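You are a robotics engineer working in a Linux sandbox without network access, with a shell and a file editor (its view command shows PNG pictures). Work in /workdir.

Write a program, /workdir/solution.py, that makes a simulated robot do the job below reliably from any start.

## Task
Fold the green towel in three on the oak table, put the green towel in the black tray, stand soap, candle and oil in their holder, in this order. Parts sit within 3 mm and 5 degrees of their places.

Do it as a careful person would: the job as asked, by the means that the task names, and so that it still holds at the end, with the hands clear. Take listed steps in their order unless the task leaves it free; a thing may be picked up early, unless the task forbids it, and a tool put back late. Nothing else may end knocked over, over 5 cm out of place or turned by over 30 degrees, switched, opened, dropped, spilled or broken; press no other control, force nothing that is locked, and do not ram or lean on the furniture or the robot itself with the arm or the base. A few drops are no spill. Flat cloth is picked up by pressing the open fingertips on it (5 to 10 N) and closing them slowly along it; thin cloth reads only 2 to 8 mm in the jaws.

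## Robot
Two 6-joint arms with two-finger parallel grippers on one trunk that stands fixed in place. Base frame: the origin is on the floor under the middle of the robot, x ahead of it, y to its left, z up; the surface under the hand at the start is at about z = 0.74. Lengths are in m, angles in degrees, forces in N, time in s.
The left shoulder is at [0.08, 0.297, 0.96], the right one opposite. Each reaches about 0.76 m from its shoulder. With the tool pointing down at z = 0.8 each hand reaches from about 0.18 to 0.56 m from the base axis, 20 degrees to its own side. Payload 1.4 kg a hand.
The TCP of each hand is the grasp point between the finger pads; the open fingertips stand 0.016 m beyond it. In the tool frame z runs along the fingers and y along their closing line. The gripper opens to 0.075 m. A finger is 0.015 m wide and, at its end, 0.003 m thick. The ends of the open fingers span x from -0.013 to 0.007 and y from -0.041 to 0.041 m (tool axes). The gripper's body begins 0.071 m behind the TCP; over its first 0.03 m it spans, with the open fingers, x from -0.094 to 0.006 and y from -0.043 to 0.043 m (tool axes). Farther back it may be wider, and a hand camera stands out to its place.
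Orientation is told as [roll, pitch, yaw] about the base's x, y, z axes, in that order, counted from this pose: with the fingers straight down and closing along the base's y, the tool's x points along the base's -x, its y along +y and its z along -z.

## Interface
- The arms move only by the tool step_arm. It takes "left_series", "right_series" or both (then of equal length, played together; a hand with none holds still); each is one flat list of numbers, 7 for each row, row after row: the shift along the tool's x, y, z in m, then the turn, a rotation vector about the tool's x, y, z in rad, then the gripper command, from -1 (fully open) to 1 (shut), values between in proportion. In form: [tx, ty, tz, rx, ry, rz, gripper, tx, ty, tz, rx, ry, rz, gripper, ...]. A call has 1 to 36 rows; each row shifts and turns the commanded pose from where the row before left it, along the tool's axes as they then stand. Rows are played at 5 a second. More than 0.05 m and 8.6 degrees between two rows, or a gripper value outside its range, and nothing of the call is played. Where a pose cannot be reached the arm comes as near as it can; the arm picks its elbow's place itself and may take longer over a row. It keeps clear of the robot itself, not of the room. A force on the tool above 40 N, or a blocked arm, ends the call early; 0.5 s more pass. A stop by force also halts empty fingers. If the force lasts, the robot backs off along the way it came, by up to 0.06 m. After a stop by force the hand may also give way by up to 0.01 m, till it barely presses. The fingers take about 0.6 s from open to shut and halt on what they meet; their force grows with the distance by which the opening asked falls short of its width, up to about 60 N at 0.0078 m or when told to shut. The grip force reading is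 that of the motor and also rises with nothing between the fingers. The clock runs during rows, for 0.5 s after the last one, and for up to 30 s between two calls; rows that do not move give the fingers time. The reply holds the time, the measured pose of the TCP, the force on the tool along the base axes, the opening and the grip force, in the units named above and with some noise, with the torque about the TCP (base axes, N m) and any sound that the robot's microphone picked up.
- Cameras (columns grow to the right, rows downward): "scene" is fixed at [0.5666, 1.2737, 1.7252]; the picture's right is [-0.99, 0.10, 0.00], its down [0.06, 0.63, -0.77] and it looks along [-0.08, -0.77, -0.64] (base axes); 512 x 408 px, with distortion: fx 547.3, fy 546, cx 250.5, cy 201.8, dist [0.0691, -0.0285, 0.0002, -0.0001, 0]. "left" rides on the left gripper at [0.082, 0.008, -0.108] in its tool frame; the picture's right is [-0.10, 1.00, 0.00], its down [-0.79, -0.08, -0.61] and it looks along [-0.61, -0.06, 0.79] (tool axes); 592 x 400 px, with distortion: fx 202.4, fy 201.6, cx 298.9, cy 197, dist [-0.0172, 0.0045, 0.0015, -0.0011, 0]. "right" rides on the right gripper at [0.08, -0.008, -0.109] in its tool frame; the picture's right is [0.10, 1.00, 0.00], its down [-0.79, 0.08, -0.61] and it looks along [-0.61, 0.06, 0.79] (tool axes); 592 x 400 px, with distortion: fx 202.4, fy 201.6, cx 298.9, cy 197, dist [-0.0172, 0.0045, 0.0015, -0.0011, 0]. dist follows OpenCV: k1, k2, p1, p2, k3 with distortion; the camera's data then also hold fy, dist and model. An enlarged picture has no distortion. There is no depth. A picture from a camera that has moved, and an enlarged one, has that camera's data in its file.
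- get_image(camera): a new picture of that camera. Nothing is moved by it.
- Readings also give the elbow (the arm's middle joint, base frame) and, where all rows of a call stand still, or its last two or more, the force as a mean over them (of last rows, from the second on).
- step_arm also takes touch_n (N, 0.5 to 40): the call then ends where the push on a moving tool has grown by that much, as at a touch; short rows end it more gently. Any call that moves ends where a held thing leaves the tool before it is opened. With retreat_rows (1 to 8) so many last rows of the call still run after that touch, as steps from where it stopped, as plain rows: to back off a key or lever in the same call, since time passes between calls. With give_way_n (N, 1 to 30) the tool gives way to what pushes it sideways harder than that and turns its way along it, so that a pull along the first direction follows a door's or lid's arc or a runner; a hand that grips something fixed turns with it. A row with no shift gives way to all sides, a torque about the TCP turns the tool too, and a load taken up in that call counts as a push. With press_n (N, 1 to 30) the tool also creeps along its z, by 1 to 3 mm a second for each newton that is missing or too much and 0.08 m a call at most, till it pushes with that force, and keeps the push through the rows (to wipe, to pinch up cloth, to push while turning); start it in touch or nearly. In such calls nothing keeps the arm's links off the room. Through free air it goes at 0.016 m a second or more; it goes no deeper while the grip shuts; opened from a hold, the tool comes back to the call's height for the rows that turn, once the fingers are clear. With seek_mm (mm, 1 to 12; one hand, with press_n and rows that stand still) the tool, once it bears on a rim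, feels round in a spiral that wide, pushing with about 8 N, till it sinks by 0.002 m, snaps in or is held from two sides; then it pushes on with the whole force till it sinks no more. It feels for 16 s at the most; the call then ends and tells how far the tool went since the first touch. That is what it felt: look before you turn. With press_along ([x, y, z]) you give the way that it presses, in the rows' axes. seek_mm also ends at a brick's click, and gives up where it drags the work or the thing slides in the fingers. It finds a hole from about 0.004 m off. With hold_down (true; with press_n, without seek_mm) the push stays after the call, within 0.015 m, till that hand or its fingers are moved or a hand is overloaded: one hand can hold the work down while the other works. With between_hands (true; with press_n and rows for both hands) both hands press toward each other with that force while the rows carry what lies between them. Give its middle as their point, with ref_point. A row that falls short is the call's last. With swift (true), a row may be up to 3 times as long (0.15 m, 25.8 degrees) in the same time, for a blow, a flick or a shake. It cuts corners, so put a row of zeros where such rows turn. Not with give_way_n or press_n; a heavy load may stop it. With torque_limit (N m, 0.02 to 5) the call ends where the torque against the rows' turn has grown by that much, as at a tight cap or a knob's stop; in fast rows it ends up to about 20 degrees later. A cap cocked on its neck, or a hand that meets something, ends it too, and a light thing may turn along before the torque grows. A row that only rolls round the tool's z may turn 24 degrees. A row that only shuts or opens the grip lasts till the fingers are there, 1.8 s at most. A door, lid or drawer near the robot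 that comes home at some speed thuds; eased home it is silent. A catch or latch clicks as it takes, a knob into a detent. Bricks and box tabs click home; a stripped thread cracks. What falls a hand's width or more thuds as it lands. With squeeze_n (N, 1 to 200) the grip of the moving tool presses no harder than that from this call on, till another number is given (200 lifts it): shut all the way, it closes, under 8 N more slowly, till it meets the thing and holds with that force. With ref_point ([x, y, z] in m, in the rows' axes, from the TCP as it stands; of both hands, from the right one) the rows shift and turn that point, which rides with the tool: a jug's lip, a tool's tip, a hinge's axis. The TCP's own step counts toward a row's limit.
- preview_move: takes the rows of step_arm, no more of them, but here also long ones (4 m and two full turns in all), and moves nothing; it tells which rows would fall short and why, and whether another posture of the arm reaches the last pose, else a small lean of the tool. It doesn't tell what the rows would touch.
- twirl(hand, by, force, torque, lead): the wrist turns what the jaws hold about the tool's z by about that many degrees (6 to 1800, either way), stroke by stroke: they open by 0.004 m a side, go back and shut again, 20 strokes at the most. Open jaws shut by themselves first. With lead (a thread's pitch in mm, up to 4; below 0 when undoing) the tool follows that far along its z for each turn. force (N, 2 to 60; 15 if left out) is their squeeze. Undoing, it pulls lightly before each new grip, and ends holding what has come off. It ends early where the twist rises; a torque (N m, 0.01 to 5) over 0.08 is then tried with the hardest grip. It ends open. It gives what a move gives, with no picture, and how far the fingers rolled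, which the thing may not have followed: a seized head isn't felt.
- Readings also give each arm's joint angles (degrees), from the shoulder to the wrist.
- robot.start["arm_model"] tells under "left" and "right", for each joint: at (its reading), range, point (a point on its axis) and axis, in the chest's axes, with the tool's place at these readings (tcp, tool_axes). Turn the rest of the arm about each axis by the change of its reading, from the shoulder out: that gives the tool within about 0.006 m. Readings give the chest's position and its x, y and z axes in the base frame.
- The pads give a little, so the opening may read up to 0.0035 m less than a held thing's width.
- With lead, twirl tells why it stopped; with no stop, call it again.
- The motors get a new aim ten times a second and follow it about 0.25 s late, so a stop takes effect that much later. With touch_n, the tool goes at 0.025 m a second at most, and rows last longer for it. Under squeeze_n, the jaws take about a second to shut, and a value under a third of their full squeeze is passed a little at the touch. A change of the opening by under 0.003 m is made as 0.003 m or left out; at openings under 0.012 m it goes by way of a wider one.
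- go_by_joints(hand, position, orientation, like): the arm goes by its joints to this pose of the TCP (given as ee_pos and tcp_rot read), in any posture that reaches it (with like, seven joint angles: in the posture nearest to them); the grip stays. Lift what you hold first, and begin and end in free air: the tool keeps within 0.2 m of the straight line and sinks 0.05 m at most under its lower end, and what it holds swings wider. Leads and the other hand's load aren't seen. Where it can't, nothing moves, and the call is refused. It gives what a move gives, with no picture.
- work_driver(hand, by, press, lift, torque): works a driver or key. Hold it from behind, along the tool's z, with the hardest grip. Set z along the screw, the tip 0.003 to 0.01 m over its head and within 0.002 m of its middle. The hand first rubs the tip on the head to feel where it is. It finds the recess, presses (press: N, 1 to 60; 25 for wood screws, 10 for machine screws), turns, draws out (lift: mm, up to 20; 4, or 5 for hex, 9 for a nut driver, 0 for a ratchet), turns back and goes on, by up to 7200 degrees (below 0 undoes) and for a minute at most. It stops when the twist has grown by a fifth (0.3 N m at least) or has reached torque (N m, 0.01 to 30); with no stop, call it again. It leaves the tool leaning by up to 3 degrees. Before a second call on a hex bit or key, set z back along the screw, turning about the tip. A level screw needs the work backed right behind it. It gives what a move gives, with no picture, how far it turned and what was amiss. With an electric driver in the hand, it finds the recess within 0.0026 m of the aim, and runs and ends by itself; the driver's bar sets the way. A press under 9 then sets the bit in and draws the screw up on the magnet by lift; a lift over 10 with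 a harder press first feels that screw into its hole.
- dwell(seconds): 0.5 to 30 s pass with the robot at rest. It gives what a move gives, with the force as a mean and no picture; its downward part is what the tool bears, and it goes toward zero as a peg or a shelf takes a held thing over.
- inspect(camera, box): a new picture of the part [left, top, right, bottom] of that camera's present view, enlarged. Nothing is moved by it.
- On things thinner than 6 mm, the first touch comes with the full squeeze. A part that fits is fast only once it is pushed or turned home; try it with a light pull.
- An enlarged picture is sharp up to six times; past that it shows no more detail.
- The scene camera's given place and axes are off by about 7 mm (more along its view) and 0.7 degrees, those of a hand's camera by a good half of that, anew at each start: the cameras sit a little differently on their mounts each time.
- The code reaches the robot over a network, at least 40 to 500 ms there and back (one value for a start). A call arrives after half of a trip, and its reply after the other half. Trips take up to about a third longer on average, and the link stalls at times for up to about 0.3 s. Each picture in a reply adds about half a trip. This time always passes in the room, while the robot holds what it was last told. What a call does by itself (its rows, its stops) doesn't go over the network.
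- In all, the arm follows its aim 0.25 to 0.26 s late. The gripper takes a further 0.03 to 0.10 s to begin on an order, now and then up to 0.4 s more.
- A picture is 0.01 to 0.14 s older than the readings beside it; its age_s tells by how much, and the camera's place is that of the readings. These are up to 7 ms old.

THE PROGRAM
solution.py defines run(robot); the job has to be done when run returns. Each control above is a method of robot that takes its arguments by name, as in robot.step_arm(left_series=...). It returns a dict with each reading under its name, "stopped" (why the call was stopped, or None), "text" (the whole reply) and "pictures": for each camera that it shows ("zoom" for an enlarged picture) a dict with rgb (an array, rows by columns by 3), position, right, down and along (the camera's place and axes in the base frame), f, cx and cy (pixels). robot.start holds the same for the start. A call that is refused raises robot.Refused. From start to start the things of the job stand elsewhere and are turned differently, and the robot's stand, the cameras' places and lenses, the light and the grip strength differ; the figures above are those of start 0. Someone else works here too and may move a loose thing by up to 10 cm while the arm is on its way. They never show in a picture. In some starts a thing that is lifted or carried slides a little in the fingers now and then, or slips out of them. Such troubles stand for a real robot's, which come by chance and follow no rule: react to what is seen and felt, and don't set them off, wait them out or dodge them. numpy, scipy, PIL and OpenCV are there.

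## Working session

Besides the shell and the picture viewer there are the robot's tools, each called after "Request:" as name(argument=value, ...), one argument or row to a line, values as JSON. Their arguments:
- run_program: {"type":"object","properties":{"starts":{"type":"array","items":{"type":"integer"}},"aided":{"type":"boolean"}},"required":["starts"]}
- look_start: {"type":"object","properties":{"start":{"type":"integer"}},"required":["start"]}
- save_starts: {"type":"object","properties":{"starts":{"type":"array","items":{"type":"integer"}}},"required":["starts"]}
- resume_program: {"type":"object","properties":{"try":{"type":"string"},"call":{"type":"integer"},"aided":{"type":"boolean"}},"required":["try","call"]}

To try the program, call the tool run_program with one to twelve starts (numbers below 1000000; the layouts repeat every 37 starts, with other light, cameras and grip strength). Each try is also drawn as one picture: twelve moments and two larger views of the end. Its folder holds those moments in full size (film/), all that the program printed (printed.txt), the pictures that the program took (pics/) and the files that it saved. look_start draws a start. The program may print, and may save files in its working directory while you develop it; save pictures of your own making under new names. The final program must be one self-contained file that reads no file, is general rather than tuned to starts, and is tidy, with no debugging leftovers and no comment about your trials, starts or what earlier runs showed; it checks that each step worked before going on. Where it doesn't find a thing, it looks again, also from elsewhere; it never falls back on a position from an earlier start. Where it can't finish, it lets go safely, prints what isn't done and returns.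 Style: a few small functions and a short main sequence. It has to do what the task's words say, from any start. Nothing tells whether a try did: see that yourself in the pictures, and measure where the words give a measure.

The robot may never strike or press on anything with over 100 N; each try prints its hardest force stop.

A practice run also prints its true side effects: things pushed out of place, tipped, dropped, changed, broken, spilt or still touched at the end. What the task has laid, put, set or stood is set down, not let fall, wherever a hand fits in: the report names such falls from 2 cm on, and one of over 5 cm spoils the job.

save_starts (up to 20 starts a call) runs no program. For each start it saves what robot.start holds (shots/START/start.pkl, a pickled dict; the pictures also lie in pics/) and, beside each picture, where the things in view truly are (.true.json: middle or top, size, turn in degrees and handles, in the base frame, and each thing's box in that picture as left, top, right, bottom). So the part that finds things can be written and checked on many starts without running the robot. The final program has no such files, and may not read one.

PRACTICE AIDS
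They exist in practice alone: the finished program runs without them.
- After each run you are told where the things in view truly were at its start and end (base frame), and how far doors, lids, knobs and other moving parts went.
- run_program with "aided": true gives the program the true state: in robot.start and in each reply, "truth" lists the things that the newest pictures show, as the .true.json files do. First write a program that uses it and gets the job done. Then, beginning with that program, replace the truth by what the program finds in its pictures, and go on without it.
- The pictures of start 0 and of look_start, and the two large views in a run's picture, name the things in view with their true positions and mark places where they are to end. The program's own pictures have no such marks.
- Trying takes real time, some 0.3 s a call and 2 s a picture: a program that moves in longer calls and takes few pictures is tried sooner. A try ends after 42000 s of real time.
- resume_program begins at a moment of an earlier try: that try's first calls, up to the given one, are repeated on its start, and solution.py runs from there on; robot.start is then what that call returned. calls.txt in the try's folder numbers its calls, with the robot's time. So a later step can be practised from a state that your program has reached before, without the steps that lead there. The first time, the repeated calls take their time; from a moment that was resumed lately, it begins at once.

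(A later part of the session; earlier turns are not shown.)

```bash
cd /workdir; cat dev/p7_fold.py
```

```text
# ---------------------------------------------------------------- folding

PEG_OPENING, PEG_INSET, TRAY_LEAN = 0.046, 0.025, 52

# Ways of the fingertips, as pairs of distance along the lane or the tray, and height.
UP_OPEN = [(0.1, 0.32), (0.16, 0.5)]
HELD_END_OPEN = [(0.21, 0.465), (0.25, 0.41), (0.32, 0.33), (0.24, 0.22), (0.07, 0.06), (0.025, 0.03), (0.005, 0.018)]
FREE_END_OPEN = [(0.0, 0.5), (-0.01, 0.475), (0.05, 0.4), (0.26, 0.18), (0.27, 0.05)]
UP_DOUBLED = [(0.11, 0.12), (0.05, 0.25), (0.01, 0.36)]
FIRST_LAYER = [(0.01, 0.335), (0.09, 0.297), (0.14, 0.26), (0.23, 0.19)]
UPPER_LAYERS = [(0.2, 0.155), (0.15, 0.145), (0.095, 0.125), (0.05, 0.083), (0.027, 0.045), (0.022, 0.024)]
UP_FOLDED = [(0.03, 0.12), (0.1, 0.23), (0.13, 0.31)]
INTO_TRAY = [(0.18, 0.3), (0.18, 0.255), (0.11, 0.225), (0.02, 0.155), (-0.072, 0.075), (-0.107, 0.03)]


def lead(holds, base, way, step=0.025, rest=0, lean=0):
    """Carry what the hands hold along the x axis of a pose; they pitch about the held edge, to lean or as the reach asks."""
    def pitched(frame, pitch):
        return {arm: frame @ pose(0, turn([0, -rad(pitch), 0])) @ hold for arm, hold in holds.items()}

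    def station(frame, wanted):
        choices = (pitched(frame, pitch) for pitch in sorted(range(0, 100, 3), key=lambda pitch: abs(pitch - wanted)))
        return max(choices, key=lambda poses: min(8 if arm.reaches(T) else min(arm.slack(T), 7) for arm, T in poses.items()))

    now = np.mean([arm.T @ inverse(hold) for arm, hold in holds.items()], axis=0)
    frames = [upright(now[:3, 3], azimuth(now[:3, 1]) - np.pi / 2)] + [base @ pose([u, 0, h]) for u, h in way]
    frames = [blend(a, b, share) for a, b in zip(frames, frames[1:])
              for share in np.linspace(0, 1, 2 + int(norm((a - b)[:3, 3]) / 0.02))[1:]]
    stations = [station(frame, wanted) for frame, wanted in zip(frames, np.linspace(0, lean, len(frames)))]
    move({arm: [poses[arm] for poses in stations] for arm in holds}, step=step, rest=rest)
    if not all(holds_cloth(arm) for arm in holds):
        raise Failed("the towel slipped out of the fingers")


def peg_poses(cell, points, turned=()):
    """Poses that close both hands across the line between two points, leaning apart till the arms are clear."""
    frame, obstacles = edge_frame(*points), cell.obstacles()
    for more in rad(range(0, 33, 4)):
        poses = {}
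        for twist, (arm, point) in product((0, 10, -10, 20, -20, 30, -30, -40), zip(cell.arms, points)):
            inward = azimuth(frame[:3, 0]) - arm.side * rad(90 - twist)
            axes = tool(inward + np.pi * (arm in turned), min(side_lean(arm, frame) + more, rad(36)), inward)
            T = pose(point, axes) @ pose([-0.004, 0, -TIP])
            if arm not in poses and arm.reaches(T, 4 + 4 * (arm in turned)) and clearance(T, 0.056, obstacles) > 0.005:
                poses[arm] = T
        if len(poses) == 2 and gap_between(poses) > ELBOW_ROOM + 0.005:
            return poses
    raise Failed("the towel's edge is out of reach")


def holds_of(poses):
    """The poses of both hands in the frame of the line between their fingertips."""
    bar = edge_frame(*(apply(poses[arm], TIP * UP) for arm in sorted(poses, key=lambda arm: -arm.side)))
    return {arm: inverse(bar) @ T for arm, T in poses.items()}


def widened(holds, by):
    return {arm: shifted(hold, [0, arm.side * by / 2, 0]) for arm, hold in holds.items()}


def peg(cell, points):
    """Pinch up a ridge between two points with both hands; returns their holds, or None if one comes up empty."""
    if any(near_rim(cell, point) for point in points):
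        raise Failed("the towel's edge lies on a rim")
    poses = peg_poses(cell, points)
    for arm in cell.arms:
        arm.opening = PEG_OPENING
    move({arm: [arm.raised(poses[arm], CLEAR), shifted(poses[arm], 0.04 * UP)] for arm in cell.arms})
    if pinch(poses, PEG_OPENING):
        log('PEG', [round(1000 * a.width, 1) for a in cell.arms], round(norm(points[0] - points[1]), 3), 'tilt', [round(np.degrees(np.arccos(-T[2, 2]))) for T in poses.values()], grips(cell)) #D
        return widened(holds_of(poses), 0.006)
    let_go(*cell.arms)
    return None


def line_up(cell):
    """Bring two held corners side by side over the lane, drawn apart; returns the hands' holds."""
    def ends(distance, height):
        return apply(cell.lane, [[distance, span / 2, height], [distance, -span / 2, height]])

    turned = [arm for arm in cell.arms if heading(yaw_of(arm.T)) @ (arm.other.tip - arm.tip) < 0]
    span = max(stretch(cell, 0.2), 0.16)
    carry({arm: [arm.tip + 0.07 * UP, end] for arm, end in zip(cell.arms, ends(0.1, 0.16))},
          {arm: azimuth(cell.lane[:3, 0]) + arm.side * rad(90 if arm in turned else -90) for arm in cell.arms}, step=0.03)
    span = stretch(cell, WIDTH - 0.03) - 0.008
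    return holds_of(peg_poses(cell, ends(*HELD_END_OPEN[-1]), turned))


def hang_and_lay(cell, way):
    holds = line_up(cell)
    lead(holds, cell.lane, UP_OPEN, 0.035, rest=4)
    corners(cell, 'hang', apply(cell.lane, [0.16, 0, 0.24]), 0.4); log('HANG', in_lane(cell)) #D
    lead(holds, cell.lane, way)
    let_go(*cell.arms)


def change_ends(cell):
    """Lay the towel down with its free end toward the robot, and take it by that; returns whether that end lay all open."""
    hang_and_lay(cell, FREE_END_OPEN)
    plan = look_over(cell, 0.06)
    tips = [plan.corner_near(apply(cell.lane, [0, arm.side * WIDTH / 2, 0]), cell.lane[:3, :2] @ [1, -arm.side], 0.19) for arm in cell.arms]
    span = norm(tips[0].point - tips[1].point) if all(tips) else 0
    show_plan(cell, plan, 'near', [tip.point for tip in tips if tip]) #D
    if not (0.16 < span < WIDTH + 0.03 and peg(cell, [tip.point + 0.038 * tip.inward for tip in tips])):
        raise Failed("the towel's free end does not lie open")
    length = plan.edge_near(edge_frame(tips[0].point, tips[1].point))[1]
    log('SWAP', round(length, 3), round(span, 3), [round(t.bluntness, 2) for t in tips], round(np.degrees(np.arccos(tips[0].inward @ tips[1].inward)))) #D
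    return min(length, span) > WIDTH - 0.025


def spread_out(cell, again):
    """Hang the towel from a short edge, after a failure from its ends in turn, and lay it along the lane with its near half flat."""
    take_short_edge(cell)
    for _ in range(3 if again else 0):
        if change_ends(cell):
            break
    hang_and_lay(cell, HELD_END_OPEN)


def peg_third(cell):
    """Pinch the towel at both sides, a third of its length from the near end; returns the hands' holds."""
    for _ in range(3):
        plan = look_over(cell, 0.12)
        stripe = plan.stripe_near(cell.lane @ pose([0.22, 0, 0]))
        show_plan(cell, plan, 'open') #D
        if stripe is None:
            raise Failed("the towel does not lie open")
        outer, inner = (plan.chord(apply(stripe, [-back, 0, 0]), stripe[:3, 1]) for back in (0.17, 0.099))
        log('STRIPE', (inverse(cell.lane) @ stripe)[:2, 3], round(np.degrees(azimuth(stripe[:3, 0]))), apply(inverse(stripe), np.r_[outer, inner])[:, 1], in_lane(cell)) #D
        if abs(norm(inner[0] - inner[1]) - WIDTH) > 0.02 or np.abs((outer - inner) @ stripe[:3, 1]).max() > 0.025:
            raise Failed("the towel does not lie flat")
        holds = peg(cell, inner - np.outer([1, -1], stripe[:3, 1]) * PEG_INSET)
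        if holds:
            return holds
    raise Failed("the towel cannot be pinched")


def lay_first_layer(cell, holds):
    """Hang the towel up doubled, and lay the lower half of its long part down; returns the pose of its end."""
    place = cell.lane @ pose([0.045, 0, 0])
    for skew in (0.1, 0.15, 0.2):
        lead(holds, cell.lane, UP_DOUBLED, 0.035, rest=5)
        corners(cell, 'hang2', apply(cell.lane, [0.05, 0, 0.2]), 0.3); log('HANG', in_lane(cell)) #D
        lead(holds, cell.lane, FIRST_LAYER, rest=1)
        plan = plan_round(cell, place[:3, 3], [arm.look() for arm in cell.arms])
        edge, length = plan.edge_near(place)
        show_plan(cell, plan, 'first', [edge[:3, 3]]); log('FIRST', round(length, 3), (inverse(cell.lane) @ edge)[:2, 3], in_lane(cell)) #D
        if abs(length - WIDTH) < 0.03 and norm(turn_between(edge, place)) < skew and norm((edge - place)[:3, 3]) < 0.06:
            return upright(at(edge[:3, 3], TABLE), azimuth(edge[:3, 0]))
    raise Failed("the towel's end does not lie down flat")


def is_folded(plan, leeway=0.03):
    size = plan.box[1]
    return np.abs(size - [WIDTH + 0.005, PANEL + 0.003]).max() < leeway and plan.area > (1 - 5 * leeway) * size.prod()


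def fold_towel(cell, again):
    """Fold the towel in three, with one end inside and the other below; returns its pose."""
    spread_out(cell, again)
    save_state(cell, 'open') #D
    holds = peg_third(cell)
    lead(holds, lay_first_layer(cell, holds), UPPER_LAYERS, 0.02, lean=30)
    let_go(*cell.arms, opening=0.04)
    plan = look_over(cell, 0.11)
    show_plan(cell, plan, 'pack'); corners(cell, 'packside', plan.box[0][:3, 3], 0.25); log('PACK', plan.box[1], round(plan.area / plan.box[1].prod(), 2), pack_truth(cell)) #D
    if not is_folded(plan):
        raise Failed("the towel does not lie folded in three")
    return plan.box[0]


def tray_frame(cell):
    """The tray's pose with x along it, away from the robot."""
    return cell.tray.T @ upright(0, np.pi * (cell.tray.T[0, 0] < 0))


def pushing_pose(arm, touch, least):
    """A pose with the fingertips level along the y axis of another, leaning outward by at least some degrees; None out of reach."""
    yaw = arm.bearing(touch[:3, 3]) + wrap(azimuth(touch[:3, 0]) - arm.bearing(touch[:3, 3]), np.pi)
    poses = (pose(at(touch[:3, 3], TABLE + 0.011 + 0.003 * np.sin(tilt)), tool(yaw, tilt)) @ pose(-TIP * UP)
             for tilt in rad(range(least, 48, 2)))
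    return next(filter(arm.reaches, poses), None)


def shove(cell, thing, goal, inside=False):
    """Slide a flat thing to a pose in short strokes of the open fingertips, set against its side or inside its rim."""
    arm, sign = nearest_arm(cell, thing.middle), 1 if inside else -1
    way = upright(thing.middle, azimuth((goal - thing.T)[:3, 3]))
    rails = (apply(way, [[sign * u, side * WIDEST / 2, 0] for u in np.arange(0, 0.25, 0.002)]) for side in (1, -1))
    touch = edge_frame(*(rail[np.argmax(outside(thing.T, thing.size, rail) > -0.006 * sign)] for rail in rails))
    ends = shifted(touch, -0.022 * way[:3, 0]), goal @ inverse(thing.T) @ touch
    path = [pushing_pose(arm, blend(*ends, share), 40 * bool(thing.load)) for share in np.linspace(0, 1, 8)]
    path = [T for T in path if T is not None]
    if len(path) < 6 or min(clearance(T, WIDEST, cell.obstacles(thing, *thing.load)) for T in path) < 0.005:
        raise Failed(f"there is no room to push the {thing.name}")
    arm.opening = WIDEST
    travel({arm: shifted(path[0], 0.03 * UP)})
    settle(arm, path[0], 0.002)
    handshot(arm, 'shove') #D
    for T in path[1:]:
        move({arm: [T]}, step=0.008, rest=1)
        log('STROKE', round(1000 * (arm.tip[2] - TABLE), 1), round(np.degrees(np.arccos(-arm.T[2, 2])) - np.degrees(np.arccos(-T[2, 2])), 1), (1000 * (arm.T - T)[:2, 3]).round(1)) #D
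    handshot(arm, 'shove'); log('SHOVE', thing.name, (goal - thing.T)[:2, 3], [round(np.degrees(np.arccos(-T[2, 2]))) for T in path], round(np.degrees(yaw_of(path[0])))) #D
    back = shifted(arm.T, -0.012 * way[:3, 0])
    move({arm: [back, shifted(back, 0.04 * UP)]}, step=0.015)
    thing.T = goal


def draw_tray_out(cell):
    """Find the tray; where it stands too near for the hand to reach over it, slide it out along its length."""
    survey(cell, [cell.tray])
    reach = norm((cell.tray.middle - cell.right.shoulder)[:2])
    if reach < 0.27:
        cell.homes.setdefault(cell.tray, cell.tray.T)
        shove(cell, cell.tray, shifted(cell.tray.T, (0.31 - reach) * tray_frame(cell)[:3, 0]), inside=True)
        survey(cell, [cell.tray])
        log('DRAWN', true_error(cell, cell.tray), cell.tray.middle) #D


def scoop_pose(cell, end):
    """The pose that gathers all layers at an end of the folded towel, with one finger on the table beside it."""
    spot = end @ pose([0.022, 0, 0.01])
    T = pinch_pose(cell, cell.right, spot[:3, 3], azimuth(spot[:3, 1]), 0)
    return None if T is None else spot @ pose(0, turn([0, -rad(7), 0])) @ inverse(spot) @ T


def lift_folded(cell, T):
    """Lift the folded towel by the end that suits the wrist; returns the hand's axes, seen from that end."""
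    def effort(end):
        grip = scoop_pose(cell, end)
        return np.inf if grip is None else abs(wrap(yaw_of(grip) - azimuth(-end[:3, 0])) + ahead) + np.arccos(-grip[2, 2])

    arm = cell.right
    ahead = azimuth(tray_frame(cell)[:3, 0]) - arm.bearing(cell.tray.middle)
    end = min((T @ upright(0, half) @ pose([-WIDTH / 2, 0, 0]) for half in (0, np.pi)), key=effort)
    grip = scoop_pose(cell, end)
    if grip is None:
        raise Failed("the folded towel is out of reach")
    arm.opening = 0.07
    travel({arm: arm.raised(grip, TABLE + 0.095)}, rest=1)
    plan = Plan(cell, [arm.look()], end[:3, 3], 0.15)
    gap = (plan.chord(apply(end, [0.04, 0, 0]), end[:3, 0])[1] - end[:3, 3]) @ end[:3, 0]
    show_plan(cell, plan, 'scoop', [end[:3, 3]]); log('GAP', round(gap, 3)) #D
    if abs(gap) > 0.02 or outside(T, (WIDTH, PANEL), plan.outline).max() > 0.045:
        raise Failed("the folded towel is not where it was")
    if not pinch({arm: shifted(grip, gap * end[:3, 0])}, 0.07, 9):
        raise Failed("the folded towel cannot be pinched")
    log('END', round(1000 * arm.width, 1), 'left' if end[1, 0] < 0 else 'right'); handshot(arm, 'end') #D
    carry({arm: [apply(end, [u, 0, h]) for u, h in UP_FOLDED]}, {arm: yaw_of(grip)}, step=0.02)
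    return inverse(end @ upright(0, np.pi))[:3, :3] @ grip[:3, :3]


def over_tray(cell, u, h, axes):
    """A pose over the tray's middle line that leans along it with the held edge level, or the most like that within reach."""
    arm, tray = cell.right, tray_frame(cell)
    changes = sorted(product(range(-50, 51, 5), range(-50, 51, 5), range(0, 11)), key=lambda change: norm(np.multiply(change, [1, 2.5, 15])))
    for tilt, swing, short in changes:
        T = tray @ upright([u - short / 100, 0, h], rad(swing)) @ pose(0, turn([0, -rad(TRAY_LEAN + tilt), 0]) @ axes) @ pose(-TIP * UP)
        if arm.reaches(T, 5) and clearance(T, 0.04, cell.tray.skin) > 0.008 and lowest_point(T) > TABLE - 0.005:
            log('OVER', u, h, TRAY_LEAN + tilt, swing, short) #D
            return T
    raise Failed("the tray is out of reach")


def tray_has_moved(cell):
    """Look whether the tray still stands where it stood; if not, find it anew."""
    before, view = cell.tray.T, cell.scene.look()
    close = cell.scene.zoom(view, surroundings(cell.tray, 0.12))
    close.hidden = hidden_by_robot(cell, close) | close.mask("towel")
    share = sharpen(cell.tray, close)
    log('TRAYFIT', round(share, 2), (cell.tray.T - before)[:2, 3]) #D
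    if share < LEAST_MATCH["tray"] and spot(cell, cell.tray, close):
        share = sharpen(cell.tray, close)
    if share < LEAST_MATCH["tray"] or norm((cell.tray.T - before)[:3, 3]) < 0.012:
        cell.tray.T = before
    return cell.tray.T is not before


def lay_in_tray(cell, axes):
    """Let the hanging towel trail in over the tray's far rim, and set it down along the tray with its open side up."""
    arm = cell.right
    for _ in range(3):
        path = [over_tray(cell, u, h, axes) for u, h in INTO_TRAY]
        move({arm: [arm.raised(T, TABLE + 0.27) for T in arm.arc(path[0])[:-1]] + path[:1]}, step=0.025, rest=2)
        if not tray_has_moved(cell):
            break
    corners(cell, 'over', arm.tip - 0.13 * UP, 0.3) #D
    move({arm: path[1:]}, step=0.02)
    let_go(arm, opening=0.045)


def lies_in_tray(cell):
    """Whether the towel is seen folded, with the tray all round it."""
    middle = cell.tray.middle
    plan = plan_round(cell, middle, [look_down(cell.right, middle - 0.06 * heading(cell.right.bearing(middle)))], 0.02)
    overhang = np.mean(outside(cell.tray.T, TRAY_SIZE, plan.grid[plan.mask]) > 0.005)
    show_plan(cell, plan, 'tray'); corners(cell, 'side', cell.tray.middle, 0.25); log('TRAY', plan.box[1], round(plan.area / plan.box[1].prod(), 2), round(overhang, 3), pack_truth(cell), in_tray(cell)) #D
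    return is_folded(plan, 0.047) and overhang < 0.01
```

```bash
cd /workdir; cat dev/p9_main.py dev/p6_lane.py dev/x24.py dev/x20.py dev/x26.py; cat dev/t52.py
```

```text
# ---------------------------------------------------------------- the job

def clear_lane(cell, again):
    """Choose where to fold, and set the items that stand there aside."""
    if again:
        find_items(cell, True)
    plan = find_towel(cell)
    cell.lane, cell.heap = choose_lane(cell), plan.grid[::6, ::6][plan.mask[::6, ::6]] + 0.04 * UP
    log('LANE', cell.lane[:2, 3], round(np.degrees(azimuth(cell.lane[:3, 0])))) #D
    for item in sorted(cell.items, key=lambda item: -item.middle[1]):
        if intrusion(cell, cell.lane, item.middle) > 0:
            set_aside(cell, item, True)
    cell.heap = cell.heap[:0]
    save_state(cell, 'clear') #D


def do_towel(cell, again):
    """Fold the towel, unless it still lies folded from the last try, and put it in the tray."""
    try:
        plan = find_towel(cell) if cell.folded else None
        cell.folded = cell.folded and is_folded(plan) and outside(cell.tray.T, TRAY_SIZE, plan.outline).min() > 0
        T = plan.box[0] if cell.folded else fold_towel(cell, again)
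        cell.folded = True
        cell.extra['pack'] = T; save_state(cell, 'pack') #D
        draw_tray_out(cell)
        lay_in_tray(cell, lift_folded(cell, T))
        if not lies_in_tray(cell):
            raise Failed("the towel does not lie folded in the tray")
    except Exception:
        log('TROUBLE', sys.exc_info()[1]); corners(cell, 'fail', [0.45, 0, 0.8], 0.5) #D
        put_down(cell)
        raise


def do_item(cell, again):
    """Stand the next of the items in the holder."""
    find_items(cell, again)
    if not cell.seated:
        draw_holder_near(cell)
    stand_in_holder(cell, cell.items[len(cell.seated)])


def put_back(cell, again):
    """Push the tray and the holder back to where they stood, if they have been slid far from there."""
    def is_away(thing):
        park(*cell.arms)
        if thing is cell.tray:
            tray_has_moved(cell)
        else:
            survey(cell, [thing])
        log('AWAY', thing.name, (thing.T - cell.homes[thing])[:2, 3], np.degrees(turn_between(thing.T, cell.homes[thing]))[2], true_error(cell, thing)) #D
        return norm((thing.T - cell.homes[thing])[:2, 3]) > 0.044 or norm(turn_between(thing.T, cell.homes[thing])) > rad(27)

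    for thing in filter(is_away, cell.homes):
        shove(cell, thing, cell.homes[thing])
        if is_away(thing):
            raise Failed(f"the {thing.name} is not back in its place")


def persist(cell, step, tries):
    """Try a step till it works, opening the hands after each failure; returns whether it has worked."""
    for attempt in range(tries):
        try:
            step(cell, attempt > 0)
            return True
        except Exception as trouble:
            print("Trouble:", trouble)
            log('FAILED', trouble, [x.name for x in traceback.extract_tb(trouble.__traceback__)][1:]) #D
            set_jaws(cell.arms, WIDEST, squeeze_n=200)
            save_state(cell, 'fail') #D
    return False


def run(robot):
    cell = Cell(robot)
    steps = [(get_bearings, 3, "find the things"), (clear_lane, 10, "make room for the towel"),
             (do_towel, 12, "fold the towel in three and put it in the tray"),
             *((do_item, 12, f"stand the {name} in the holder") for name in ITEMS)]
    while steps and persist(cell, *steps[0][:2]):
        steps.pop(0)
    if not persist(cell, put_back, 3):
        print("Not done: put back what was slid aside")
    persist(cell, lambda cell, again: park(*cell.arms), 2)
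    for _, _, words in steps:
        print("Not done:", words)


# ---------------------------------------------------------------- where to fold

def patch(lane, near, far, right=-WIDTH / 2, left=WIDTH / 2):
    """Pose and size of a rectangle in a lane."""
    return lane @ pose([(near + far) / 2, (left + right) / 2, 0]), (far - near, left - right)


def side_lean(arm, frame):
    """How far a hand leans to its own side when both hold an edge: the more, the farther it has to reach across."""
    return rad(np.interp(arm.side * apply(inverse(frame), arm.shoulder)[1], (0.34, 0.54), (8, 32)))


def intrusion(cell, lane, points):
    """How far points lie within the room that the towel and the hands need; below zero outside of it."""
    return -outside(*patch(lane, -0.15, 0.34, -0.5, WIDTH / 2 + 0.09 + 0.15 * side_lean(cell.left, lane)), points)


def lane_cost(cell, lane):
    """How poorly a lane suits: for want of room or reach, or for the items that stand in it."""
    place, size = patch(lane, -0.04, 0.28)
    corners = apply(place, rectangle(size))
    rim = -outside(cell.table.T, TABLE_SIZE, corners).max()
    if rim < 0.02 or corners[:, 0].min() < 0.255:
        return np.inf
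    room = [outside(place, size, thing.skin).min() for thing in (cell.tray, cell.holder)]
    reach = max(norm((apply(lane, [0.15, arm.side * 0.125, 0]) - arm.shoulder)[:2]) for arm in cell.arms)
    items, yaw = sum(intrusion(cell, lane, item.middle) > 0 for item in cell.items), azimuth(lane[:3, 0])
    wants = [0.06 - rim, 0.29 - corners[:, 0].min(), 0.04 - room[0], 0.06 - room[1], reach - 0.48, reach - 0.57]
    return (np.maximum(wants, 0) / 0.02) ** 2 @ [1.5, 0.7, 2, 1.5, 0.2, 3] + 0.5 * items + 4 * abs(yaw) + 12 * yaw ** 2


def choose_lane(cell):
    """Where to fold: the middle of the near side of the folded towel, with x pointing away from the robot."""
    lanes = [upright([x, y, TABLE], rad(yaw)) for x, y, yaw in product(
        np.arange(0.28, 0.46, 0.01), np.arange(-0.33, 0.25, 0.01), range(-25, 26, 5))]
    return min(lanes, key=lambda lane: lane_cost(cell, lane))
def crumple(cell, rng):
    plan = find_towel(cell); pts = plan.grid[ndimage.binary_erosion(plan.mask, iterations=12)]
    for _ in range(50):
        p = pts[rng.integers(len(pts))]; arm = nearest_arm(cell, p); park(arm.other)
        T = pinch_pose(cell, arm, p + 0.01 * UP, rng.uniform(0, 3.14), 30)
        if T is not None: break
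    travel({arm: arm.raised(T, CLEAR)}); pinch({arm: T}, 0.05)
    place = heap_place(cell); d = rng.uniform(-0.06, 0.06, 2)
    carry({arm: [at(arm.tip, TABLE + 0.25), *(place + [[*(-d), 0.35], [*d, 0.05]])]}, {arm: arm.bearing(place) + rng.uniform(-1.5, 1.5)})
    let_go(arm); log('CRUMPLE')
def experiment(robot):
    cell = quick_cell(robot); rng = np.random.default_rng(int(1e6 * cell.scene.first[0, 3]) + SEED)
    persist(cell, clear_lane, 4)
    def step(cell, again):
        try: fold_towel(cell, i > 0)
        except Failed:
            log('TROUBLE', sys.exc_info()[1]); corners(cell, 'fail', [0.45, 0, 0.8], 0.5); put_down(cell); raise
    for i in range(5):
        log('TRY', i)
        if persist(cell, step, 1):
            log('GOOD')
            if i < 4: persist(cell, lambda cell, again: crumple(cell, rng), 2)
    park(*cell.arms)
SEED = 0
def experiment(robot):
    cell = quick_cell(robot)
    if persist(cell, clear_lane, 4) and persist(cell, do_towel, 10):
        save_state(cell, 'towel')
        while len(cell.seated) < 3 and persist(cell, do_item, 5): pass
    save_state(cell, 'filled'); persist(cell, put_back, 3)
    park(*cell.arms); cell.scene.look()
    log('RESULT', [true_in_holder(cell, cell.things[n]) for n in ITEMS], pack_truth(cell), in_tray(cell))
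def experiment(robot):
    cell = Cell(robot); cell.extra = {}
    persist(cell, get_bearings, TRIES); report_things(cell); save_state(cell, 'cal')
TRIES = 1
import glob,re,sys
ab={'a corner of the towel is out of reach':'reach','no second corner':'nocorner','trails behind':'notrail','does not lie flat':'notflat','does not lie open':'notopen',"end does not lie":'endflat','left the tool':'slip','slipped':'slip','folded in three':'notfolded','folded in the tray':'tray','cannot be pinched':'nopinch'}
g=n=g0=n0=0
for p in sorted(glob.glob('/workdir/runs/%s_start*/log.txt'%sys.argv[1].zfill(3))):
    s=open(p).read(); print(p.split('/')[-2][9:], 'Traceback' in s and 'EXC' or '')
    for t in re.split(r'\nTRY ',s)[1:]:
        o=[]
        for l in t.splitlines():
            w=l.split()
            if l.startswith('P '): o.append(w[1]+':'+next((x[2:] for x in w if x.startswith(w[1]+':')),'x'))
            if l.startswith('LONG'): o.append('L%d/%d'%(100*float(w[1]),100*max(map(float,re.findall(r'-?[\d.]+',l[l.index('['):])))))
            if l.startswith('S '): o.append('S'+w[1])
            if l.startswith('FLAP'): o.append('F%d'%(1000*float(w[1])))
            if l.startswith(('TURNED','REPEG','SWAP','AGAIN')): o.append(w[0].lower()+('%d/%d'%(100*float(w[1]),100*float(w[2])) if w[1:] else ''))
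            if l.startswith('GOOD'): o.append('GOOD'); break
            if l.startswith('FAILED'):
                k=next((v for a,v in ab.items() if a in l),l[7:60]); st=re.findall(r"'(\w+)'",l[l.rindex('['):])
                o.append(k.upper()+('@'+'/'.join(st[-3:-1]) if k in('reach','slip','nopinch') or k not in ab.values() else '')); break
        print('   ',' '.join(o))
        if t[0]=='0': n0+=1; g0+='GOOD' in o
        else: n+=1; g+='GOOD' in o
print(g0,n0,g,n)
```

```bash
cd /workdir; cat dev/dbg.py; cat dev/rows.py dev/pics.py
```

```text
# ---- development harness (not part of the final program)
import sys, time, pickle, traceback, os
np.set_printoptions(precision=3, suppress=True, linewidth=220)
NAMES={'table':'oak table','tray':'black tray','holder':'stone holder','soap':'guest soap','candle':'votive candle','oil':'bath oil','towel':'green towel'}
class Spy:
    def __init__(s, robot):
        s.r, s.start, s.Refused, s.n, s.truth, s.t0 = robot, robot.start, robot.Refused, 0, {}, time.time()
        s.note(robot.start)
    def note(s, r):
        for t in r.get('truth', []) or []: s.truth[t['name']] = t
    def __getattr__(s, name):
        def call(**kw):
            t = time.time(); r = getattr(s.r, name)(**kw); s.n += 1; s.note(r)
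            if 'time' in r and 'left_ee_pos' in r:
                arms = [a for a in ('left', 'right') if a + '_series' in kw]
                extra = [l for l in r['text'].split('\n') if 'short' in l or not l.startswith(('left', 'right', 'chest', 'time', 'stopped'))]
                print('  #%d t=%.0f/%.0f' % (s.n, r['time'], time.time() - s.t0), *['%s%d %s w%.1f F%s' % (a[0].upper(), len(kw[a + '_series']) // 7, np.array(r[a + '_ee_pos']), 1000 * r[a + '_grip_width'], np.round(r[a + '_ft_force']).astype(int)) for a in arms],
                      {k: v for k, v in kw.items() if 'series' not in k} or '', (r['stopped'] or '')[:110], extra or '', [r[a + '_joint angles'] for a in arms] if 'force on' in (r['stopped'] or '') or 'blocked' in (r['stopped'] or '') or 'short by' in r['text'] else '')
            return r
        return call
def log(*a): print(' '.join(map(str, a)).replace('np.float64', '').replace('array', ''))
def save_state(cell, tag):
    d = dict(n=cell.robot.n, read=[a.read[:3, 3] for a in cell.arms], first=cell.scene.first, errors=[c.errors for c in (cell.left, cell.right, cell.scene)], things={k: t.T for k, t in cell.things.items()},
             opening=[a.opening for a in cell.arms], start=cell.robot.start, extra=getattr(cell, 'extra', {}), lane=cell.lane, homes={t.name: T for t, T in cell.homes.items()}, seated={i.name: T for i, T in cell.seated.items()})
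    pickle.dump(d, open('state_%s.pkl' % tag, 'wb')); pickle.dump(d, open('state_%s.%d.pkl' % (tag, cell.robot.n), 'wb')); print('STATE', tag, 'call', cell.robot.n)
def load_state(robot, tag):
    """Find the saved state that belongs to this resumed moment."""
    import glob
    now = robot.start
    for f in sorted(glob.glob('/workdir/runs/*/state_%s.*pkl' % tag), reverse=True):
        d = pickle.load(open(f, 'rb'))
        if 'read' not in d or max(norm(p - now[a + '_ee_pos']) for p, a in zip(d['read'], ('left', 'right'))) > 0.004: continue
        print('loaded', f)
        robot.start = d['start']; cell = Cell(robot); robot.n = d['n']
        for c, e in zip((cell.left, cell.right, cell.scene), d['errors']): c.errors = e
        for k, T in d['things'].items(): cell.things[k].T = T
        cell.homes = {cell.things[n]: T for n, T in d.get('homes', {}).items()}
        for a, o in zip(cell.arms, d['opening']): a.take(now); a.opening = o
        cell.extra, cell.lane = d['extra'], d.get('lane'); cell.seated.update({cell.things[n]: T for n, T in d.get('seated', {}).items()})
        cell.left.wall = cell.right.wall = cell.table.T @ pose([TABLE_SIZE[0] / 2, 0, 0])
        return cell
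def truth(cell, name):
    return cell.robot.truth.get(NAMES[name])
def mine(cell, p):
    """True points in the calibrated frame."""
    return apply(upright(0, cell.scene.errors[6]), p) + getattr(cell, 'extra', {}).get('gauge', 0)
def report_things(cell):
    cell.extra['gauge'] = 0
    cell.extra['gauge'] = at(np.mean([cell.things[n].T[:3, 3] - mine(cell, truth(cell, n)['centre']) for n in ('soap', 'candle')], 0), 0)
    for n, t in cell.things.items():
        k = truth(cell, n) or (cell.robot.truth.get('guest tray') if n == 'tray' else None)
        if k and t.T is not None:
            print('   ', n, ((t.T[:2, 3] - mine(cell, k.get('centre', k.get('top')))[:2]) * 1000).round(1),
                  round(wrap(np.degrees(azimuth(t.T[:3, 0]) - cell.scene.errors[6]) - k['yaw'] - (90 if n in ('table', 'tray') else 0), 360 if n == 'holder' else 180), 1))
def img8(v): return np.ascontiguousarray((np.clip(v.rgb if hasattr(v, 'rgb') else v, 0, 1) * 255).astype(np.uint8))
SHOT = [0]
def shot(im, tag):
    SHOT[0] += 1; cv2.imwrite('dbg_%02d_%s.png' % (SHOT[0], tag), (im if getattr(im, 'dtype', 0) == np.uint8 else img8(im))[..., ::-1])
def run(robot):
    sys.stdout = open('log.txt', 'w', buffering=1)
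    try: experiment(Spy(robot))
    except Exception: traceback.print_exc(file=sys.stdout); print('EXC', file=sys.stderr)
def corners(cell, tag=None, c=None, size=0.36):
    v = cell.scene.look()
    t = truth(cell, 'towel')
    k = mine(cell, np.array(t['own_corners'])) if t else np.zeros((0, 3))
    if tag:
        m = np.array(c)
        z = cell.scene.zoom(v, [m + d for d in ring(size, 0, count=8) * 0.8] + [m + [0, 0, 0.1]]); im = img8(z)
        for i, p in enumerate(z.pixels(k)): cv2.putText(im, str(i), tuple(np.clip(p, -999, 999).astype(int)), 0, 0.5, (255, 0, 0), 1)
        shot(im, tag)
    return k
def handshot(arm, tag):
    shot(img8(arm.look())[:300, 100:490].copy(), tag)
def show_plan(cell, plan, tag, marks=()):
    """Top view: robot at the bottom, its left on the left."""
    im = np.zeros((*plan.grid.shape[:2], 3), np.uint8)
    for v in plan.views:
        px = v.pixels(plan.grid); ok = v.shows(px, 1) & (sample(hidden_by_robot(cell, v), px) < 0.5); im[ok] = img8(sample(v.rgb, px))[ok]
    cv2.drawContours(im, cv2.findContours(plan.mask.astype(np.uint8), cv2.RETR_LIST, cv2.CHAIN_APPROX_NONE)[0], -1, (0, 0, 255), 1)
    px = lambda p: tuple(int(round(a)) for a in plan.cell_of(p))
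    for tip in plan.tips: cv2.line(im, px(tip.point), px(tip.point + 0.03 * tip.inward), (0, 255, 255), 1)
    for p in marks: cv2.circle(im, px(p), 7, (255, 255, 255), 1)
    t = truth(cell, 'towel')
    if t:
        for i, p in enumerate(mine(cell, np.array(t['own_corners']))): cv2.circle(im, px(p), 2, (255, 0, 0) if p[2] < 0.76 else (255, 0, 255), -1)
    im = np.ascontiguousarray(im.transpose(1, 0, 2)[::-1, ::-1])
    shot(im, tag)
    if tag in ('heap', 'trail', 'flaps', 'close'):
        with open('plans.pkl', 'ab') as f: pickle.dump(dict(tag=tag, n=SHOT[0], mid=plan.grid.mean((0, 1)), masks=np.packbits([plan.mask, plan.cream, plan.unseen, plan.wood], axis=-1), loop=plan.loop, marks=marks, hands=[a.tip for a in cell.arms], k=mine(cell, np.array(t['own_corners'])) if t else None), f)
def true_pose(cell, thing):
    k = truth(cell, thing.name)
    if k and 'gauge' in cell.extra: return upright(mine(cell, k.get('centre', k.get('top'))), rad(k.get('yaw', 0)) + cell.scene.errors[6])
def true_error(cell, thing):
    T = true_pose(cell, thing)
    if T is not None: return np.r_[1000 * (thing.middle - T[:3, 3]), wrap(np.degrees(azimuth(thing.T[:3, 0]) - azimuth(T[:3, 0])), 180) * (thing.name in ('soap', 'holder'))].round(1)
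def true_in_holder(cell, item):
    H, T = true_pose(cell, cell.holder), true_pose(cell, item)
    if T is not None:
        R = inverse(H) @ T; return item.name, (1000 * (R[:2, 3] - SEATS[item.name])).round(1), round(T[2, 3] - item.size[2] / 2 - TABLE, 4), round(wrap(np.degrees(azimuth(R[:3, 0])), 180), 1)
def show_fit(view, things, tag):
    im = img8(view); im[view.hidden] //= 2
    for t in things:
        loops = [t.outline(view)] + ([rectangle(s, PLATE + h, SEATS[n]) if not r else ring(r, PLATE + h, SEATS[n]) for n, (s, r, h) in RIMS.items()] if t.name == 'holder' else [])
        for l in loops: cv2.polylines(im, [(np.clip(view.pixels(apply(t.T, l)), -1e4, 1e4) * 16).round().astype(np.int32)], True, (0, 255, 255), 1, cv2.LINE_AA, 4)
    shot(im, tag)
def in_tray(cell):
    t = truth(cell, 'towel')
    if not t: return ''
    F = true_pose(cell, cell.tray); F = F if F is not None else cell.tray.T @ upright(0, np.pi / 2)
    return (1000 * apply(inverse(F), mine(cell, t['centre']))[:2]).round()
def attempt(f, *a):
    try: return f(*a) or True
    except Failed as e: print('FAILED', f.__name__, e, [x.name for x in traceback.extract_tb(e.__traceback__)][1:])
def grips(cell):
    if 'truth' not in cell.robot.start: return ''
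    k = corners(cell); out = []
    for a in filter(holds_cloth, cell.arms):
        d = np.linalg.norm(k - a.tip, axis=1); out.append('%s:c%d@%d' % (a.name[0], d.argmin(), 1000 * d.min()))
    return ' '.join(out)
def pack_truth(cell):
    t = truth(cell, 'towel')
    if not t: return ''
    k = mine(cell, np.array(t['own_corners'])); lo = k[np.argsort(k[:, 2])[:2]]; e = lo[0] - lo[1]; F = upright(at(lo.mean(0), TABLE), azimuth(e))
    k = apply(inverse(F), k[np.argsort(k[:, 2])]); k[:, 1] = abs(k[:, 1])
    return (1000 * k).round().astype(int).tolist(), t['lies_open'], t['top_z']
def dump(cell, tag, view, thing):
    with open('views.pkl', 'ab') as f:
        pickle.dump(dict(tag=tag, name=thing.name, jpg=cv2.imencode('.jpg', img8(view), [1, 97, cv2.IMWRITE_JPEG_SAMPLING_FACTOR, cv2.IMWRITE_JPEG_SAMPLING_FACTOR_444])[1], T=view.T, f=view.f, c=view.c, hidden=np.packbits(view.hidden), hand=getattr(view, 'hand', None), things={k: t.T for k, t in cell.things.items()}, true=true_pose(cell, thing), raw=truth(cell, thing.name)), f)
def in_lane(cell):
    if 'truth' not in cell.robot.start: return ''
    k = apply(inverse(cell.lane), corners(cell)); k = k[np.argsort(k[:, 2])]
    k = np.vstack([p[np.argsort(-p[:, 1])] for p in (k[:2], k[2:])])
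    return (1000 * k).round().astype(int).tolist()
def start_number(robot):
    p = np.array(robot.start['pictures']['scene']['position'])
    return min(map(int, os.listdir('/workdir/shots')), key=lambda n: norm(p - pickle.load(open('/workdir/shots/%d/start.pkl' % n, 'rb'))['pictures']['scene']['position']))
def quick_cell(robot):
    """A cell with the calibration of an earlier run of the same start."""
    import glob
    cell = Cell(robot); cell.extra = {}; print('START', start_number(robot))
    for f in sorted(glob.glob('/workdir/runs/*/state_cal.pkl'), reverse=True):
        try: d = pickle.load(open(f, 'rb'))
        except Exception: continue
        if 'first' in d and np.allclose(d['first'], cell.scene.first) and len(d['errors'][0]) == len(cell.left.errors):
            for c, e in zip((cell.left, cell.right, cell.scene), d['errors']): c.errors = e
            for k, T in d['things'].items(): cell.things[k].T = T
            cell.extra = d['extra']; break
    else:
        persist(cell, get_bearings, 3)
        if 'truth' in robot.start: report_things(cell)
    cell.left.wall = cell.right.wall = cell.table.T @ pose([TABLE_SIZE[0] / 2, 0, 0]); log('TABLE', cell.table.T[:2, 3], round(np.degrees(azimuth(cell.table.T[:3, 0])), 1))
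    save_state(cell, 'cal')
    return cell
def hang_shot(cell, holder, tag):
    arm = holder.other; ims = []
    for place in ([0.3, 0.28 * arm.side, holder.tip[2] - 0.17], [0.58, 0.25 * arm.side, holder.tip[2] - 0.17]):
        place = np.array(place); toward = azimuth(holder.tip - place)
        T = max((pose(place, tool(toward + rad(d), rad(t))) for d in (0, 10, -10, 20, -20) for t in (105, 95)), key=lambda T: min(arm.slack(T), 3))
        try: move({arm: arm.arc(T)}, rest=1)
        except Failed: pass
        ims.append(img8(arm.look())[:290, 170:430][::-1, ::-1])
    shot(np.ascontiguousarray(np.hstack(ims)), tag)
    log('CORNERS', tag, (1000 * (corners(cell) - holder.tip)).round().astype(int).tolist())
def tauten(cell, n=10):
    L, R = cell.arms; pulls = []; d = unit(at(L.tip - R.tip, 0)); out = []
    for i in range(n):
        r = cell.robot.step_arm(left_series=[*(L.read[:3, :3].T @ d * 0.004), 0, 0, 0, 1] + [0, 0, 0, 0, 0, 0, 1], right_series=[*(R.read[:3, :3].T @ d * -0.004), 0, 0, 0, 1] + [0, 0, 0, 0, 0, 0, 1])
        L.take(r); R.take(r); pulls.append((np.array(r['right_ft_force']) - r['left_ft_force']) @ d / 2)
        out.append('%.3f:%.1f' % (norm(L.tip - R.tip), pulls[-1]))
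        if pulls[-1] > min(pulls) + 3.5: break
    print('tauten', *out)
    return norm(L.tip - R.tip)
def corner_error(cell, p):
    t = truth(cell, 'towel')
    if not t: return ''
    k = mine(cell, np.array(t['own_corners'])); return (1000 * (p - k[np.linalg.norm(k - p, axis=1).argmin()])).round().astype(int)
import sys,glob,os,fnmatch
from PIL import Image, ImageDraw
# usage: rows.py run starts 'tags' w cols [skip] -> one row per start
run=sys.argv[1].zfill(3);pats=sys.argv[3].split(',');w=int(sys.argv[4]);cols=int(sys.argv[5]);skip=int(sys.argv[6]) if sys.argv[6:] else 0
ds=sorted(glob.glob('/workdir/runs/%s_*'%run)) if sys.argv[2]=='all' else [d for s in sys.argv[2].split(',') for d in glob.glob('/workdir/runs/%s_start%s'%(run,s))]
h=int(w*0.85);W=Image.new('RGB',(w*cols,h*len(ds)))
for r,d in enumerate(ds):
  fs=[f for f in sorted(glob.glob(d+'/dbg_*.png'),key=lambda f:int(os.path.basename(f).split('_')[1])) if any(fnmatch.fnmatch(os.path.basename(f)[4:-4].split('_',1)[1],p) for p in pats)][skip:skip+cols]
  for k,f in enumerate(fs):
    im=Image.open(f).convert('RGB');s=min(w/im.width,h/im.height);im=im.resize((int(im.width*s),int(im.height*s)),Image.LANCZOS);ImageDraw.Draw(im).text((3,3),d.split('start')[1]+' '+os.path.basename(f)[4:-4],fill=(255,255,0));W.paste(im,(w*k,h*r))
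W.save('/workdir/tmp/a.png');print(W.size)
import sys,glob,os
from PIL import Image, ImageDraw
# usage: pics.py w cols run:start:from-to[:camera] ...
w,cols=int(sys.argv[1]),int(sys.argv[2]);fs=[]
for a in sys.argv[3:]:
    r,s,n,*c=a.split(':');lo,hi=(list(map(int,n.split('-')))*2)[:2] if '-' not in n else map(int,n.split('-'))
    fs+=[f for f in sorted(glob.glob('/workdir/runs/%s_start%s/pics/*.png'%(r.zfill(3),s)),key=lambda f:int(os.path.basename(f).split('_')[0])) if lo<=int(os.path.basename(f).split('_')[0])<=hi and (not c or c[0] in f)]
h=int(w*0.75);W=Image.new('RGB',(w*min(cols,len(fs)),h*-(-len(fs)//cols)))
for k,f in enumerate(fs):
    im=Image.open(f).convert('RGB');s=min(w/im.width,h/im.height);im=im.resize((int(im.width*s),int(im.height*s)),Image.LANCZOS);ImageDraw.Draw(im).text((3,3),f.split('/')[3][4:].replace('start','s')+' '+os.path.basename(f)[:-4],fill=(255,255,0));W.paste(im,(w*(k%cols),h*(k//cols)))
W.save('/workdir/tmp/a.png');print(W.size)
```

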